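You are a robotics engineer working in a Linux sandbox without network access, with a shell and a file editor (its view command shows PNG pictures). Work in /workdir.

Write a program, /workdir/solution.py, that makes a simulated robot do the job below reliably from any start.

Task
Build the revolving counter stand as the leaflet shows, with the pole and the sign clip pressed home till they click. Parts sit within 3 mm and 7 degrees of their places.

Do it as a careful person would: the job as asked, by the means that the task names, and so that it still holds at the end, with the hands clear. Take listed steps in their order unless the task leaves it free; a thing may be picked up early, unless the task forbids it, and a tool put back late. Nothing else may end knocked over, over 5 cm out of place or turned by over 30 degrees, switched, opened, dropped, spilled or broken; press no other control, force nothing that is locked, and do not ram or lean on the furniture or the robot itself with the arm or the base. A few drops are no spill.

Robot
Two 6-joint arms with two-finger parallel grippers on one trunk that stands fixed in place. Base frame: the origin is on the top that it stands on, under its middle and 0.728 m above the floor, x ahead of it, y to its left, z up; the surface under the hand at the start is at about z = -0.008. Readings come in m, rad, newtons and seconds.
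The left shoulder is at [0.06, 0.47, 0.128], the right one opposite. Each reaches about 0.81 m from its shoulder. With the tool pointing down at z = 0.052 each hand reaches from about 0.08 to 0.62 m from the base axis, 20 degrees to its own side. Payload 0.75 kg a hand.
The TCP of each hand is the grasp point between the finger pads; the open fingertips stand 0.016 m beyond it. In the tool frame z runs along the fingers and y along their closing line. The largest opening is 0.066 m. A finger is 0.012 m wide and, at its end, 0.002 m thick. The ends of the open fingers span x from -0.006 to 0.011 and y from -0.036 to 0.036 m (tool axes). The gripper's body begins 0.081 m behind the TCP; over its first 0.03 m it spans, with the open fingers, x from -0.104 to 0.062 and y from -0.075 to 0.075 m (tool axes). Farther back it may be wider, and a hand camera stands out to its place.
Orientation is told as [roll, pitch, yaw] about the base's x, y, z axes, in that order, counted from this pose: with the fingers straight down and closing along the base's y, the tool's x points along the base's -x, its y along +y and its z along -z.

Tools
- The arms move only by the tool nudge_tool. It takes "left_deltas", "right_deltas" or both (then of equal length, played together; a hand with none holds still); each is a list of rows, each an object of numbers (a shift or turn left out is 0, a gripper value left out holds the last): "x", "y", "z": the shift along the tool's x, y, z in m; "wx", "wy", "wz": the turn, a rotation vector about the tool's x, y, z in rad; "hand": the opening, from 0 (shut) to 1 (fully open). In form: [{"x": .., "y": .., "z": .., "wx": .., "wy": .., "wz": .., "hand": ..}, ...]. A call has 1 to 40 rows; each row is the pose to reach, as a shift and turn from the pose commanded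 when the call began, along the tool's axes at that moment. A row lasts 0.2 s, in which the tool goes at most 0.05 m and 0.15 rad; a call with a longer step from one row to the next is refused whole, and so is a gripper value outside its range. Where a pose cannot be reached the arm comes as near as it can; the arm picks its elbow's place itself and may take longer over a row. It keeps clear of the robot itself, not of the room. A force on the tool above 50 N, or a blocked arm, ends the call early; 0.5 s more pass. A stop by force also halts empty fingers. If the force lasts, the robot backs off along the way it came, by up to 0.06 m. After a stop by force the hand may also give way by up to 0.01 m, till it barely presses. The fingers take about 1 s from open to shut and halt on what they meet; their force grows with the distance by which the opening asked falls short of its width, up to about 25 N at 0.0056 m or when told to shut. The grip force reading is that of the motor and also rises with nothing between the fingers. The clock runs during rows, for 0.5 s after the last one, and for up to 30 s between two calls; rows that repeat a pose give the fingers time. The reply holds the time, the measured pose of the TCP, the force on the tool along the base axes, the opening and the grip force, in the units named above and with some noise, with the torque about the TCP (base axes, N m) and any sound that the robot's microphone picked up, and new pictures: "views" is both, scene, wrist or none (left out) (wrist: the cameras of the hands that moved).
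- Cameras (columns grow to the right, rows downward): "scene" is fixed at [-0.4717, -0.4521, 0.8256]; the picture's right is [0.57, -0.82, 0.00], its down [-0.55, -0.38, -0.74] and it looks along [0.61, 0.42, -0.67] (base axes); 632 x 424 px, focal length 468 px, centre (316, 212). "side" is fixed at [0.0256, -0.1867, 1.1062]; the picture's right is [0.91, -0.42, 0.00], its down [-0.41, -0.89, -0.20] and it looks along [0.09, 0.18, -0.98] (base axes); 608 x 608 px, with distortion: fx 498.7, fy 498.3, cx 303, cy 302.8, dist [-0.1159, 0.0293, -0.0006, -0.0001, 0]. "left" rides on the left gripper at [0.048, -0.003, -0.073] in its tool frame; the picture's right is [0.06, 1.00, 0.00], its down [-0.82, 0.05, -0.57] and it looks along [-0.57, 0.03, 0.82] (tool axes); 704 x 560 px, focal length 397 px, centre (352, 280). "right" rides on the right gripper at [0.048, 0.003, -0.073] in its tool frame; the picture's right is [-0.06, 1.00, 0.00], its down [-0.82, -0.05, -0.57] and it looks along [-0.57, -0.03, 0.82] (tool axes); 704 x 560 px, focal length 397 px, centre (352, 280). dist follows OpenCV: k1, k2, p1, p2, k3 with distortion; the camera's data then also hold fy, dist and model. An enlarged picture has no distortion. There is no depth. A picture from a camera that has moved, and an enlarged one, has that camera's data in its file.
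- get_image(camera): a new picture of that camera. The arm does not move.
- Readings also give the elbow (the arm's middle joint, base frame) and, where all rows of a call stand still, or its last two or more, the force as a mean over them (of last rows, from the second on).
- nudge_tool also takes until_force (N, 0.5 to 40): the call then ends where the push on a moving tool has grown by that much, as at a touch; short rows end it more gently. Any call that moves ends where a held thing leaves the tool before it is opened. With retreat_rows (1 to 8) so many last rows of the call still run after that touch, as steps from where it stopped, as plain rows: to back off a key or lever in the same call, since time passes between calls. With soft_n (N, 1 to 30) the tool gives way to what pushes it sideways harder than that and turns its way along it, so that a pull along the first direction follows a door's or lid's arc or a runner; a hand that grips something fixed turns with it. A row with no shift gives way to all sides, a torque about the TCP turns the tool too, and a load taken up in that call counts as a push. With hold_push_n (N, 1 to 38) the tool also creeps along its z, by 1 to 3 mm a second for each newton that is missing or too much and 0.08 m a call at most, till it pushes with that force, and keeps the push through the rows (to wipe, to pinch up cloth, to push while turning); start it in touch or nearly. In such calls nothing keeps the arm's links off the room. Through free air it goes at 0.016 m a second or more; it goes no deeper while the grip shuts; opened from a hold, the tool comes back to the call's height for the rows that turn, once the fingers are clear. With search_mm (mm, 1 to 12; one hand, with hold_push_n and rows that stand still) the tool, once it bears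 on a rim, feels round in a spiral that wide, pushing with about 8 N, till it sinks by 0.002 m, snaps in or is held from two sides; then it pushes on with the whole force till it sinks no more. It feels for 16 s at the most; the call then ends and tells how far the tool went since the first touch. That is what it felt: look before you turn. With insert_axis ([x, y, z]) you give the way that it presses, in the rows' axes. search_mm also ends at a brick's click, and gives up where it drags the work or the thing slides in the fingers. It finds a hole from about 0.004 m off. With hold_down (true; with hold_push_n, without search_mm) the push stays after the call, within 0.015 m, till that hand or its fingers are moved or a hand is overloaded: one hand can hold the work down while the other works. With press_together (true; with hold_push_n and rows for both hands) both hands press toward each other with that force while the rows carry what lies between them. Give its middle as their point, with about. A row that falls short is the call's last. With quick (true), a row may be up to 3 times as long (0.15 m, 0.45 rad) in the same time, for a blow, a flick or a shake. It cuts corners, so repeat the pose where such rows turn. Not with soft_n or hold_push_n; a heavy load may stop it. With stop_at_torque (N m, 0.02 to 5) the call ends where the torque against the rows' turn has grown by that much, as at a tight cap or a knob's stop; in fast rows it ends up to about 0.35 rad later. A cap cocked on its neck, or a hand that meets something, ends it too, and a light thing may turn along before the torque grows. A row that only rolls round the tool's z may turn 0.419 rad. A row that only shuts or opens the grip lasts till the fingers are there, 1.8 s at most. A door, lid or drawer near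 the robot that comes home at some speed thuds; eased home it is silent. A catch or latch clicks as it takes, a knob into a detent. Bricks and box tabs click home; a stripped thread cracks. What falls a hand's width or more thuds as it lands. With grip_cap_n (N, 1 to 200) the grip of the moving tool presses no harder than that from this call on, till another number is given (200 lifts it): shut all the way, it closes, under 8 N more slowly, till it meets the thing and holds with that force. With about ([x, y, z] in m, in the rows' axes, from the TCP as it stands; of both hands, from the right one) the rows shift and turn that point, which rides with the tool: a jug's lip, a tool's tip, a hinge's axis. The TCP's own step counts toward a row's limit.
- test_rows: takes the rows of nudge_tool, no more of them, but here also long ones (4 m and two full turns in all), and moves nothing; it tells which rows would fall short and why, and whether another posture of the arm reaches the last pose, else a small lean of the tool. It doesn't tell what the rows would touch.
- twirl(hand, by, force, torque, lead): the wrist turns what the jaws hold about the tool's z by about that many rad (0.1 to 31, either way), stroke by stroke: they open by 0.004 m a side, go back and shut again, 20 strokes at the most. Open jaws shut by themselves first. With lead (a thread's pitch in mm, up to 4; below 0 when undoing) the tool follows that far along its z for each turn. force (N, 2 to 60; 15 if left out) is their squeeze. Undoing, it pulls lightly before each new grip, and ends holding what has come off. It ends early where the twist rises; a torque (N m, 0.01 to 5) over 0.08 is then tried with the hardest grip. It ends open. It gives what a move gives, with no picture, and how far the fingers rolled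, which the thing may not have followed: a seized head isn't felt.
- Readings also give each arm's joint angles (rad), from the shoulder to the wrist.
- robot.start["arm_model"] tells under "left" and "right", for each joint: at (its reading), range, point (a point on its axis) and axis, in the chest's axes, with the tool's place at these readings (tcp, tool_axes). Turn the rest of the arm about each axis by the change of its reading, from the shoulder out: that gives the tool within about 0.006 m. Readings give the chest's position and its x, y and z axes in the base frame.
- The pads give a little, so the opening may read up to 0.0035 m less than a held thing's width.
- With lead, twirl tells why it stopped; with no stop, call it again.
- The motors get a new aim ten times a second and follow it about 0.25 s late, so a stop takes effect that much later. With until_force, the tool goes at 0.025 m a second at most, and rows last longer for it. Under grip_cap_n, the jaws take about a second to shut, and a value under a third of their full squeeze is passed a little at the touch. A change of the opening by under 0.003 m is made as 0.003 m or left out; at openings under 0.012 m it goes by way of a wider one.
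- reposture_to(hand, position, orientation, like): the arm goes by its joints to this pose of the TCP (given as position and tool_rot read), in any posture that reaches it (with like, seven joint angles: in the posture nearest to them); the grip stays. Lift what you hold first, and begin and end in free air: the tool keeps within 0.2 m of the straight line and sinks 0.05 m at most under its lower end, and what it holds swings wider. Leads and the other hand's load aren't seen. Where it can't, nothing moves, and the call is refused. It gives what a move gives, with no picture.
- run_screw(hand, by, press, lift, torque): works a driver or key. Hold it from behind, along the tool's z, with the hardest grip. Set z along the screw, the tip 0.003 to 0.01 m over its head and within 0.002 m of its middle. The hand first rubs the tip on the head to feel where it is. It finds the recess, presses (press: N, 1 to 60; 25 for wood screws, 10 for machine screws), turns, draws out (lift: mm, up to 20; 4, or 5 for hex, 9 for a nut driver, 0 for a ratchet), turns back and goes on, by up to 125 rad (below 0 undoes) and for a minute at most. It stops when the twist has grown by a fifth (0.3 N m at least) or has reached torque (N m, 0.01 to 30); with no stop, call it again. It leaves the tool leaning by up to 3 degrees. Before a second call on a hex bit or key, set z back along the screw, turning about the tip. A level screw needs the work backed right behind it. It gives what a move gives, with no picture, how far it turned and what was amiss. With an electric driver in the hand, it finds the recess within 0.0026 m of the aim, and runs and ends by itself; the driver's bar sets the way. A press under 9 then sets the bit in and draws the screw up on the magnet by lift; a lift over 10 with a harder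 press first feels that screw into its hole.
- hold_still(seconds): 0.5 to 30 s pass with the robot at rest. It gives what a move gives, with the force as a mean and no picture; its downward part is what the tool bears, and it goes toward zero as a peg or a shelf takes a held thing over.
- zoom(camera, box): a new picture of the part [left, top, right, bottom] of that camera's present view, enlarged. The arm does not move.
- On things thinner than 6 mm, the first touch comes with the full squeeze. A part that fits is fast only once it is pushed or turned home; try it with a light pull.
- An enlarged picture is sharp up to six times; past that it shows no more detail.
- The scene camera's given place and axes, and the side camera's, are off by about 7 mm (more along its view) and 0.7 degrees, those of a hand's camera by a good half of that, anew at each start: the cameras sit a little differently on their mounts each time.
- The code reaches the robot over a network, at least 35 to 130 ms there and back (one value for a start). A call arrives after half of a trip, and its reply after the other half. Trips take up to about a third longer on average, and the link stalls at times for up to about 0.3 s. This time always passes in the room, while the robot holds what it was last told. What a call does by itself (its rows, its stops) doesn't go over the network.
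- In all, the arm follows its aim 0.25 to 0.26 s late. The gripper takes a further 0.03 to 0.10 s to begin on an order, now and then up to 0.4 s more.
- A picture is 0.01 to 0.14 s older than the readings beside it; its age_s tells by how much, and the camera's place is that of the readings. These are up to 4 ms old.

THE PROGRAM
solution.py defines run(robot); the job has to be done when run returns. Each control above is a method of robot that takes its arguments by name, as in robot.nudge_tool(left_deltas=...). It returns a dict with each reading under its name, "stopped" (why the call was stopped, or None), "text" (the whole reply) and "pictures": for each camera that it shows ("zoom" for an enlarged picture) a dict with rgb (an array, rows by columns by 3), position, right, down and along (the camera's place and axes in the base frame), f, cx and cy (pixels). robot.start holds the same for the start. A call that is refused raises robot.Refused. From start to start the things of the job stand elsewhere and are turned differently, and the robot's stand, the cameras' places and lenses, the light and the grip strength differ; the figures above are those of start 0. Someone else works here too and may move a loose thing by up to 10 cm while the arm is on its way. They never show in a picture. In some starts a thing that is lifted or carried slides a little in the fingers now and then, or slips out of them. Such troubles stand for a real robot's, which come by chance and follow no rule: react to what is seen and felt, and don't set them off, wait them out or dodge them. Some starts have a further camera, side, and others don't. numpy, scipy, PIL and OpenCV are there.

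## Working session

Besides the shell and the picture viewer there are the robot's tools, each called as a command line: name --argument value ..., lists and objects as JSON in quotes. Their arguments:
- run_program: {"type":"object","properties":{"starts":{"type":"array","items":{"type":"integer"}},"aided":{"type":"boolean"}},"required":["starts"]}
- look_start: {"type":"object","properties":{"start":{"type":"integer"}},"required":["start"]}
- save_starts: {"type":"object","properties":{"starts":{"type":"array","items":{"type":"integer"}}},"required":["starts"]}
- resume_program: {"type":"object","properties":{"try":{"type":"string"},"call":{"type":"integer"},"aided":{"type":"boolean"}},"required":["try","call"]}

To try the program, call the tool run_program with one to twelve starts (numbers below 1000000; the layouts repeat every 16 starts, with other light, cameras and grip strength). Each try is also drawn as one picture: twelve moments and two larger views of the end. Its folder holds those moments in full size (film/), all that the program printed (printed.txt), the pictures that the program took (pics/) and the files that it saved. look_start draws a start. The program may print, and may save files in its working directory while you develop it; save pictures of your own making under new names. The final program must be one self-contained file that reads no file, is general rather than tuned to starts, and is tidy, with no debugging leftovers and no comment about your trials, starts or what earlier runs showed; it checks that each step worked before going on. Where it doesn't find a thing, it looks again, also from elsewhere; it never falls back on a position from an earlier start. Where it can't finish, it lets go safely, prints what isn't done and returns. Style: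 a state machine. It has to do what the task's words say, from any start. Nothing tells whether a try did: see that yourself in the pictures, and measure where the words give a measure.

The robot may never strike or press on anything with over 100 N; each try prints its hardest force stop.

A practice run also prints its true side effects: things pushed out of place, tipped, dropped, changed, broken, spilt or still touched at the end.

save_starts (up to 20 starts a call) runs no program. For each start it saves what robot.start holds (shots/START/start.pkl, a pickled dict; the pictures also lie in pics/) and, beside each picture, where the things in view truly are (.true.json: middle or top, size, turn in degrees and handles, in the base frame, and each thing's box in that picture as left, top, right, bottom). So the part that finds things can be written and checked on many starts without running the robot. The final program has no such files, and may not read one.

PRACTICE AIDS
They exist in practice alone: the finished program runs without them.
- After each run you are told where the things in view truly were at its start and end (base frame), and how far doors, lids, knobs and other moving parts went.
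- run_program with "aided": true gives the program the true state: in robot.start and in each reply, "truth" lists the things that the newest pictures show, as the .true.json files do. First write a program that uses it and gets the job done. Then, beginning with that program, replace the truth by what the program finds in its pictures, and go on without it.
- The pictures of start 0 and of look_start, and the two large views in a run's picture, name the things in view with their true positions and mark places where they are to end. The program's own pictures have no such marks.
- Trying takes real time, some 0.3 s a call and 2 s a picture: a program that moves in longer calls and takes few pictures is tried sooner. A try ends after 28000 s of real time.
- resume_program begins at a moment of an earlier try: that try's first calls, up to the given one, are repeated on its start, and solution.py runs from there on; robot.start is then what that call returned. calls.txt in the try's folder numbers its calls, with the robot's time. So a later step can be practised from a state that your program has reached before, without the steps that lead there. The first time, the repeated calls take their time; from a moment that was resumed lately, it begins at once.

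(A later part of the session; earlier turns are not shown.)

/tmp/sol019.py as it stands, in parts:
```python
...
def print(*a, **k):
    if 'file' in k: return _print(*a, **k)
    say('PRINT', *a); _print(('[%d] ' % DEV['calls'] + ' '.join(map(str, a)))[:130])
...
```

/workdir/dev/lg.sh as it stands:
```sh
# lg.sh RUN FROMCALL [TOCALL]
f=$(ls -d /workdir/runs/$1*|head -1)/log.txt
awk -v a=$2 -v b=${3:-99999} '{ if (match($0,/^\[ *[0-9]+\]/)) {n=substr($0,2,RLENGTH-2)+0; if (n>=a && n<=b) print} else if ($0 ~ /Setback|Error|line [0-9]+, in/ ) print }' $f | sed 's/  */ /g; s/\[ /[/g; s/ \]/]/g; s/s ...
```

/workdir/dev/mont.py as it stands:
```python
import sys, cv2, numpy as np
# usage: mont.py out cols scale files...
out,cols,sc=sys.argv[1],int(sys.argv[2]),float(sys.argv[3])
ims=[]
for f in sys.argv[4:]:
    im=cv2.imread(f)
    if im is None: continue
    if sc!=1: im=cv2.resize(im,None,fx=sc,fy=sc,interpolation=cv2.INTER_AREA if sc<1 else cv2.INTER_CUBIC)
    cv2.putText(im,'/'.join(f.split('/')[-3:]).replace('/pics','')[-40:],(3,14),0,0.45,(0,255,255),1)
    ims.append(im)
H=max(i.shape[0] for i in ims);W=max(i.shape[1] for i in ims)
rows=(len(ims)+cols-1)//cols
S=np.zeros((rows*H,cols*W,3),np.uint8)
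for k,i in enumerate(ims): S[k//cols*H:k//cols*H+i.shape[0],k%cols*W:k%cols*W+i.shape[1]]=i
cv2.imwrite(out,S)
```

run_program --starts '[1,2,3,6,7,8,10,11]' --aided true

```text
start 1: the program ran to its end; ended at 410 s after 346 calls; force stops 0; side effects: none; picture: runs/020_start1/film.png
truly, at the start (base frame, m): cast stand foot middle [0.156, 0.086, 0.016], turned -98.0 degrees; bearing ring middle [-0.004, 0.162, -0.003], turned -74.0 degrees; hook hub middle [0.026, 0.296, 0.004], turned -36.0 degrees; display hook middle [0.088, -0.159, 0.016], turned 7.0 degrees; display hook middle [0.093, -0.205, 0.016], turned 7.0 degrees; display hook middle [0.099, -0.252, 0.016], turned 7.0 degrees; display hook middle [0.105, -0.299, 0.016], turned 7.0 degrees; sign card middle [0.257, -0.25, 0.029], turned -83.0 degrees; stand pole middle [0.208, 0.258, 0.119], turned -83.0 degrees; sign clip middle [0.117, -0.089, 0.01], turned -99.0 degrees; leaflet middle [0.452, -0.208, 0.125], turned -92.0 degrees; carton of carded spares middle [0.451, 0.58, 0.04], turned -87.0 degrees
truly, at the end (base frame, m): cast stand foot middle [0.156, 0.086, 0.016], turned -98.0 degrees; bearing ring middle [0.155, 0.086, 0.181], turned -168.0 degrees; hook hub middle [0.156, 0.086, 0.2], turned -18.0 degrees; display hook middle [0.097, 0.104, 0.212], turned 162.0 degrees; display hook middle [0.175, 0.144, 0.212], turned 72.0 degrees; display hook middle [0.214, 0.066, 0.212], turned -18.0 degrees; display hook middle [0.137, 0.027, 0.212], turned -108.0 degrees; sign card middle [0.257, -0.25, 0.029], turned -83.0 degrees; stand pole middle [0.156, 0.086, 0.131], turned -105.0 degrees; sign clip middle [0.118, -0.086, 0.01], turned -98.0 degrees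; leaflet middle [0.452, -0.208, 0.125], turned -92.0 degrees
[318] Setback: the place of the sign clip is out of reach
[319] Setback: the place of the sign clip is out of reach
[320] Setback: the place of the sign clip is out of reach
[321] Setback: the place of the sign clip is out of reach
[322] Setback: the place of the sign clip is out of reach
[323] Setback: the place of the sign clip is out of reach
[324] Setback: the place of the sign clip is out of reach
[325] Setback: the place of the sign clip is out of reach
[326] Setback: the place of the sign clip is out of reach
[327] Setback: the place of the sign clip is out of reach
[346] Not fitted: sign clip, sign card

start 2: the program ran to its end; ended at 562 s after 373 calls; force stops 0; side effects: none; picture: runs/020_start2/film.png
truly, at the start (base frame, m): cast stand foot middle [0.179, 0.067, 0.018], turned -81.0 degrees; bearing ring middle [0.135, 0.202, -0.001], turned -100.0 degrees; hook hub middle [0.074, 0.293, 0.006], turned -48.0 degrees; display hook middle [0.096, -0.158, 0.019], turned 0.0 degrees; display hook middle [0.096, -0.208, 0.019], turned 0.0 degrees; display hook middle [0.096, -0.257, 0.019], turned 0.0 degrees; display hook middle [0.097, -0.307, 0.019], turned 0.0 degrees; sign card middle [0.251, -0.272, 0.032], turned -90.0 degrees; stand pole middle [0.262, 0.238, 0.127], turned -90.0 degrees; sign clip middle [0.239, -0.094, 0.012], turned -110.0 degrees; leaflet middle [0.41, -0.336, 0.136], turned -84.0 degrees; carton of carded spares middle [0.541, 0.529, 0.04], turned -94.0 degrees
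truly, at the end (base frame, m): cast stand foot middle [0.179, 0.067, 0.018], turned -81.0 degrees; bearing ring middle [0.179, 0.067, 0.193], turned 131.0 degrees; hook hub middle [0.179, 0.067, 0.213], turned 69.0 degrees; display hook middle [0.118, 0.091, 0.226], turned 159.0 degrees; display hook middle [0.203, 0.129, 0.226], turned 69.0 degrees; display hook middle [0.241, 0.045, 0.227], turned -19.0 degrees; display hook middle [0.156, 0.006, 0.226], turned -111.0 degrees; sign card middle [0.178, 0.068, 0.311], turned -111.0 degrees; stand pole middle [0.179, 0.067, 0.14], turned -122.0 degrees; sign clip middle [0.179, 0.067, 0.272], turned -111.0 degrees; leaflet middle [0.41, -0.336, 0.136], turned -84.0 degrees
[373] The stand is built.

start 3: the program ran to its end; ended at 493 s after 332 calls; force stops 0; side effects: none; picture: runs/020_start3/film.png
truly, at the start (base frame, m): cast stand foot middle [0.132, 0.137, 0.015], turned -94.0 degrees; bearing ring middle [0.036, 0.291, -0.004], turned -119.0 degrees; hook hub middle [0.161, 0.297, 0.003], turned -42.0 degrees; display hook middle [0.076, -0.095, 0.016], turned -1.0 degrees; display hook middle [0.076, -0.143, 0.016], turned -1.0 degrees; display hook middle [0.075, -0.191, 0.016], turned -1.0 degrees; display hook middle [0.075, -0.239, 0.016], turned -1.0 degrees; sign card middle [0.232, -0.209, 0.028], turned -91.0 degrees; stand pole middle [0.248, 0.301, 0.121], turned -91.0 degrees; sign clip middle [0.169, -0.058, 0.009], turned -108.0 degrees; leaflet middle [0.426, -0.243, 0.123], turned -108.0 degrees; carton of carded spares middle [0.53, 0.589, 0.056], turned -95.0 degrees
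truly, at the end (base frame, m): cast stand foot middle [0.132, 0.137, 0.015], turned -94.0 degrees; bearing ring middle [0.132, 0.137, 0.185], turned 165.0 degrees; hook hub middle [0.132, 0.137, 0.204], turned 166.0 degrees; display hook middle [0.07, 0.153, 0.216], turned 166.0 degrees; display hook middle [0.147, 0.199, 0.216], turned 76.0 degrees; display hook middle [0.193, 0.121, 0.217], turned -15.0 degrees; display hook middle [0.117, 0.076, 0.216], turned -104.0 degrees; sign card middle [0.232, -0.209, 0.028], turned -91.0 degrees; stand pole middle [0.132, 0.137, 0.134], turned -118.0 degrees; sign clip middle [0.17, -0.055, 0.009], turned -107.0 degrees; leaflet middle [0.426, -0.243, 0.123], turned -108.0 degrees
[305] Setback: the place of the sign clip is out of reach
[306] Setback: the place of the sign clip is out of reach
[307] Setback: the place of the sign clip is out of reach
[308] Setback: the place of the sign clip is out of reach
[309] Setback: the place of the sign clip is out of reach
[310] Setback: the place of the sign clip is out of reach
[311] Setback: the place of the sign clip is out of reach
[312] Setback: the place of the sign clip is out of reach
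[313] Setback: the place of the sign clip is out of reach
[314] Setback: the place of the sign clip is out of reach
[332] Not fitted: sign clip, sign card

start 6: the program ran to its end; ended at 512 s after 375 calls; force stops 0; side effects: none; picture: runs/020_start6/film.png
truly, at the start (base frame, m): cast stand foot middle [0.162, 0.101, 0.025], turned -84.0 degrees; bearing ring middle [0.013, 0.176, 0.005], turned -63.0 degrees; hook hub middle [0.199, 0.38, 0.013], turned -41.0 degrees; display hook middle [0.088, -0.142, 0.026], turned 4.0 degrees; display hook middle [0.092, -0.192, 0.026], turned 4.0 degrees; display hook middle [0.096, -0.243, 0.026], turned 4.0 degrees; display hook middle [0.099, -0.293, 0.026], turned 4.0 degrees; sign card middle [0.25, -0.246, 0.039], turned -86.0 degrees; stand pole middle [0.224, 0.264, 0.136], turned -86.0 degrees; sign clip middle [0.187, -0.076, 0.018], turned -83.0 degrees; carton of carded spares middle [0.481, 0.574, 0.105], turned -2.0 degrees; leaflet middle [0.44, -0.165, 0.132], turned -92.0 degrees
truly, at the end (base frame, m): cast stand foot middle [0.162, 0.101, 0.025], turned -84.0 degrees; bearing ring middle [0.162, 0.102, 0.203], turned -139.0 degrees; hook hub middle [0.162, 0.102, 0.223], turned -109.0 degrees; display hook middle [0.099, 0.123, 0.236], turned 161.0 degrees; display hook middle [0.183, 0.165, 0.236], turned 71.0 degrees; display hook middle [0.225, 0.082, 0.238], turned -16.0 degrees; display hook middle [0.14, 0.039, 0.236], turned -109.0 degrees; sign card middle [0.161, 0.1, 0.323], turned -109.0 degrees; stand pole middle [0.162, 0.101, 0.149], turned -105.0 degrees; sign clip middle [0.162, 0.101, 0.284], turned -109.0 degrees; leaflet middle [0.44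, -0.165, 0.132], turned -92.0 degrees
[375] The stand is built.

start 7: the program ran to its end; ended at 629 s after 417 calls; force stops 0; side effects: none; picture: runs/020_start7/film.png
truly, at the start (base frame, m): cast stand foot middle [0.185, 0.078, 0.016], turned -101.0 degrees; bearing ring middle [-0.024, 0.156, -0.003], turned -61.0 degrees; hook hub middle [0.116, 0.281, 0.004], turned -68.0 degrees; display hook middle [0.061, -0.156, 0.016], turned -4.0 degrees; display hook middle [0.058, -0.202, 0.016], turned -4.0 degrees; display hook middle [0.055, -0.247, 0.016], turned -4.0 degrees; display hook middle [0.052, -0.293, 0.016], turned -4.0 degrees; sign card middle [0.212, -0.275, 0.028], turned -94.0 degrees; stand pole middle [0.257, 0.233, 0.116], turned -94.0 degrees; sign clip middle [0.334, -0.038, 0.009], turned -104.0 degrees; leaflet middle [0.409, -0.305, 0.118], turned -76.0 degrees
truly, at the end (base frame, m): cast stand foot middle [0.185, 0.078, 0.016], turned -101.0 degrees; bearing ring middle [0.186, 0.079, 0.176], turned -140.0 degrees; hook hub middle [0.186, 0.079, 0.194], turned 70.0 degrees; display hook middle [0.129, 0.1, 0.206], turned 160.0 degrees; display hook middle [0.207, 0.135, 0.206], turned 70.0 degrees; display hook middle [0.242, 0.058, 0.206], turned -20.0 degrees; display hook middle [0.165, 0.022, 0.206], turned -110.0 degrees; sign card middle [0.187, 0.079, 0.285], turned -111.0 degrees; stand pole middle [0.185, 0.078, 0.128], turned -123.0 degrees; sign clip middle [0.185, 0.078, 0.249], turned -111.0 degrees; leaflet middle [0.409, -0.305, 0.118], turned -76.0 degrees
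[379] Setback: the sign card does not sit right
[417] The stand is built.

start 8: the program ran to its end; ended at 1979 s after 1650 calls; force stops 0; side effects: none; picture: runs/020_start8/film.png
truly, at the start (base frame, m): cast stand foot middle [0.181, 0.032, 0.025], turned -77.0 degrees; bearing ring middle [0.091, 0.199, 0.005], turned -94.0 degrees; hook hub middle [-0.007, 0.277, 0.012], turned -28.0 degrees; display hook middle [0.116, -0.152, 0.025], turned 6.0 degrees; display hook middle [0.121, -0.202, 0.025], turned 6.0 degrees; display hook middle [0.126, -0.252, 0.025], turned 6.0 degrees; display hook middle [0.131, -0.302, 0.025], turned 6.0 degrees; sign card middle [0.281, -0.251, 0.038], turned -84.0 degrees; stand pole middle [0.24, 0.258, 0.135], turned -84.0 degrees; sign clip middle [0.224, -0.152, 0.018], turned -97.0 degrees; leaflet middle [0.471, -0.282, 0.136], turned -79.0 degrees
truly, at the end (base frame, m): cast stand foot middle [0.181, 0.032, 0.025], turned -77.0 degrees; bearing ring middle [0.18, 0.032, 0.202], turned 134.0 degrees; hook hub middle [0.181, 0.032, 0.222], turned 161.0 degrees; display hook middle [0.118, 0.053, 0.236], turned 161.0 degrees; display hook middle [0.202, 0.094, 0.236], turned 71.0 degrees; display hook middle [0.243, 0.011, 0.236], turned -19.0 degrees; display hook middle [0.159, -0.031, 0.236], turned -109.0 degrees; sign card middle [0.282, -0.252, 0.045], turned -83.0 degrees; stand pole middle [0.181, 0.032, 0.149], turned -106.0 degrees; sign clip middle [0.181, 0.032, 0.283], turned -109.0 degrees; leaflet middle [0.471, -0.282, 0.136], turned -79.0 degrees
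[446] Setback: the sign card does not go in
[582] Setback: the sign card does not go in
[710] Setback: the sign card does not go in
[850] Setback: the sign card does not go in
[990] Setback: the sign card does not go in
[1113] Setback: the sign card does not go in
[1231] Setback: the sign card does not go in
[1364] Setback: the sign card does not go in
[1498] Setback: the sign card does not go in
[1628] Setback: the sign card does not go in
[1650] Not fitted: sign card

start 10: the program ran to its end; ended at 115 s after 66 calls; force stops 0; side effects: none; picture: runs/020_start10/film.png
truly, at the start (base frame, m): cast stand foot middle [0.165, -0.008, 0.02], turned -98.0 degrees; bearing ring middle [0.181, 0.207, 0.002], turned -72.0 degrees; hook hub middle [0.193, 0.329, 0.008], turned -93.0 degrees; display hook middle [0.08, -0.175, 0.02], turned -2.0 degrees; display hook middle [0.078, -0.22, 0.02], turned -2.0 degrees; display hook middle [0.076, -0.265, 0.02], turned -2.0 degrees; display hook middle [0.075, -0.311, 0.02], turned -2.0 degrees; sign card middle [0.234, -0.289, 0.032], turned -92.0 degrees; stand pole middle [0.265, 0.22, 0.119], turned -92.0 degrees; sign clip middle [0.222, -0.157, 0.014], turned -95.0 degrees; leaflet middle [0.465, -0.31, 0.137], turned -107.0 degrees
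truly, at the end (base frame, m): cast stand foot middle [0.165, -0.008, 0.02], turned -98.0 degrees; bearing ring middle [0.181, 0.207, 0.002], turned -72.0 degrees; hook hub middle [0.193, 0.329, 0.008], turned -93.0 degrees; display hook middle [0.08, -0.175, 0.02], turned -2.0 degrees; display hook middle [0.078, -0.22, 0.02], turned -2.0 degrees; display hook middle [0.076, -0.265, 0.02], turned -2.0 degrees; display hook middle [0.075, -0.311, 0.02], turned -2.0 degrees; sign card middle [0.234, -0.289, 0.032], turned -92.0 degrees; stand pole middle [0.165, -0.008, 0.131], turned -124.0 degrees; sign clip middle [0.222, -0.157, 0.014], turned -95.0 degrees; leaflet middle [0.465, -0.31, 0.137], turned -107.0 degrees
[55] Setback: a pose is out of the left arm's reach
[56] Setback: a pose is out of the left arm's reach
[57] Setback: a pose is out of the left arm's reach
[58] Setback: a pose is out of the left arm's reach
[59] Setback: a pose is out of the left arm's reach
[60] Setback: a pose is out of the left arm's reach
[61] Setback: a pose is out of the left arm's reach
[62] Setback: a pose is out of the left arm's reach
[63] Setback: a pose is out of the left arm's reach
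[64] Setback: a pose is out of the left arm's reach
[66] Not fitted: pole, bearing ring, hub, hook, hook, hook, hook, sign clip, sign card

start 11: the program ran to its end; ended at 587 s after 477 calls; force stops 1, the hardest at 50 N; side effects: none; picture: runs/020_start11/film.png
truly, at the start (base frame, m): cast stand foot middle [0.184, 0.045, 0.027], turned -99.0 degrees; bearing ring middle [-0.017, 0.09, 0.006], turned -111.0 degrees; hook hub middle [0.139, 0.273, 0.014], turned -46.0 degrees; display hook middle [0.086, -0.151, 0.027], turned 4.0 degrees; display hook middle [0.09, -0.202, 0.027], turned 4.0 degrees; display hook middle [0.093, -0.253, 0.027], turned 4.0 degrees; display hook middle [0.096, -0.304, 0.027], turned 4.0 degrees; sign card middle [0.247, -0.258, 0.041], turned -86.0 degrees; stand pole middle [0.226, 0.252, 0.139], turned -86.0 degrees; sign clip middle [0.193, -0.114, 0.02], turned -107.0 degrees; leaflet middle [0.479, -0.118, 0.125], turned -72.0 degrees
truly, at the end (base frame, m): cast stand foot middle [0.184, 0.045, 0.027], turned -99.0 degrees; bearing ring middle [0.184, 0.045, 0.208], turned -116.0 degrees; hook hub middle [0.185, 0.046, 0.228], turned -111.0 degrees; display hook middle [0.122, 0.071, 0.241], turned 159.0 degrees; display hook middle [0.21, 0.109, 0.241], turned 69.0 degrees; display hook middle [0.248, 0.024, 0.243], turned -18.0 degrees; display hook middle [0.16, -0.017, 0.241], turned -111.0 degrees; sign card middle [0.183, 0.046, 0.329], turned -112.0 degrees; stand pole middle [0.184, 0.045, 0.153], turned -112.0 degrees; sign clip middle [0.184, 0.045, 0.289], turned -112.0 degrees; leaflet middle [0.479, -0.118, 0.125], turned -72.0 degrees
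[69] While pressing, the left arm was stopped in row 1 (left hand): the force on the tool passed its limit at 50 N (the readings a
[159] Setback: the hub is not where it was
[432] Setback: the sign card is not where it was
[477] The stand is built.
```

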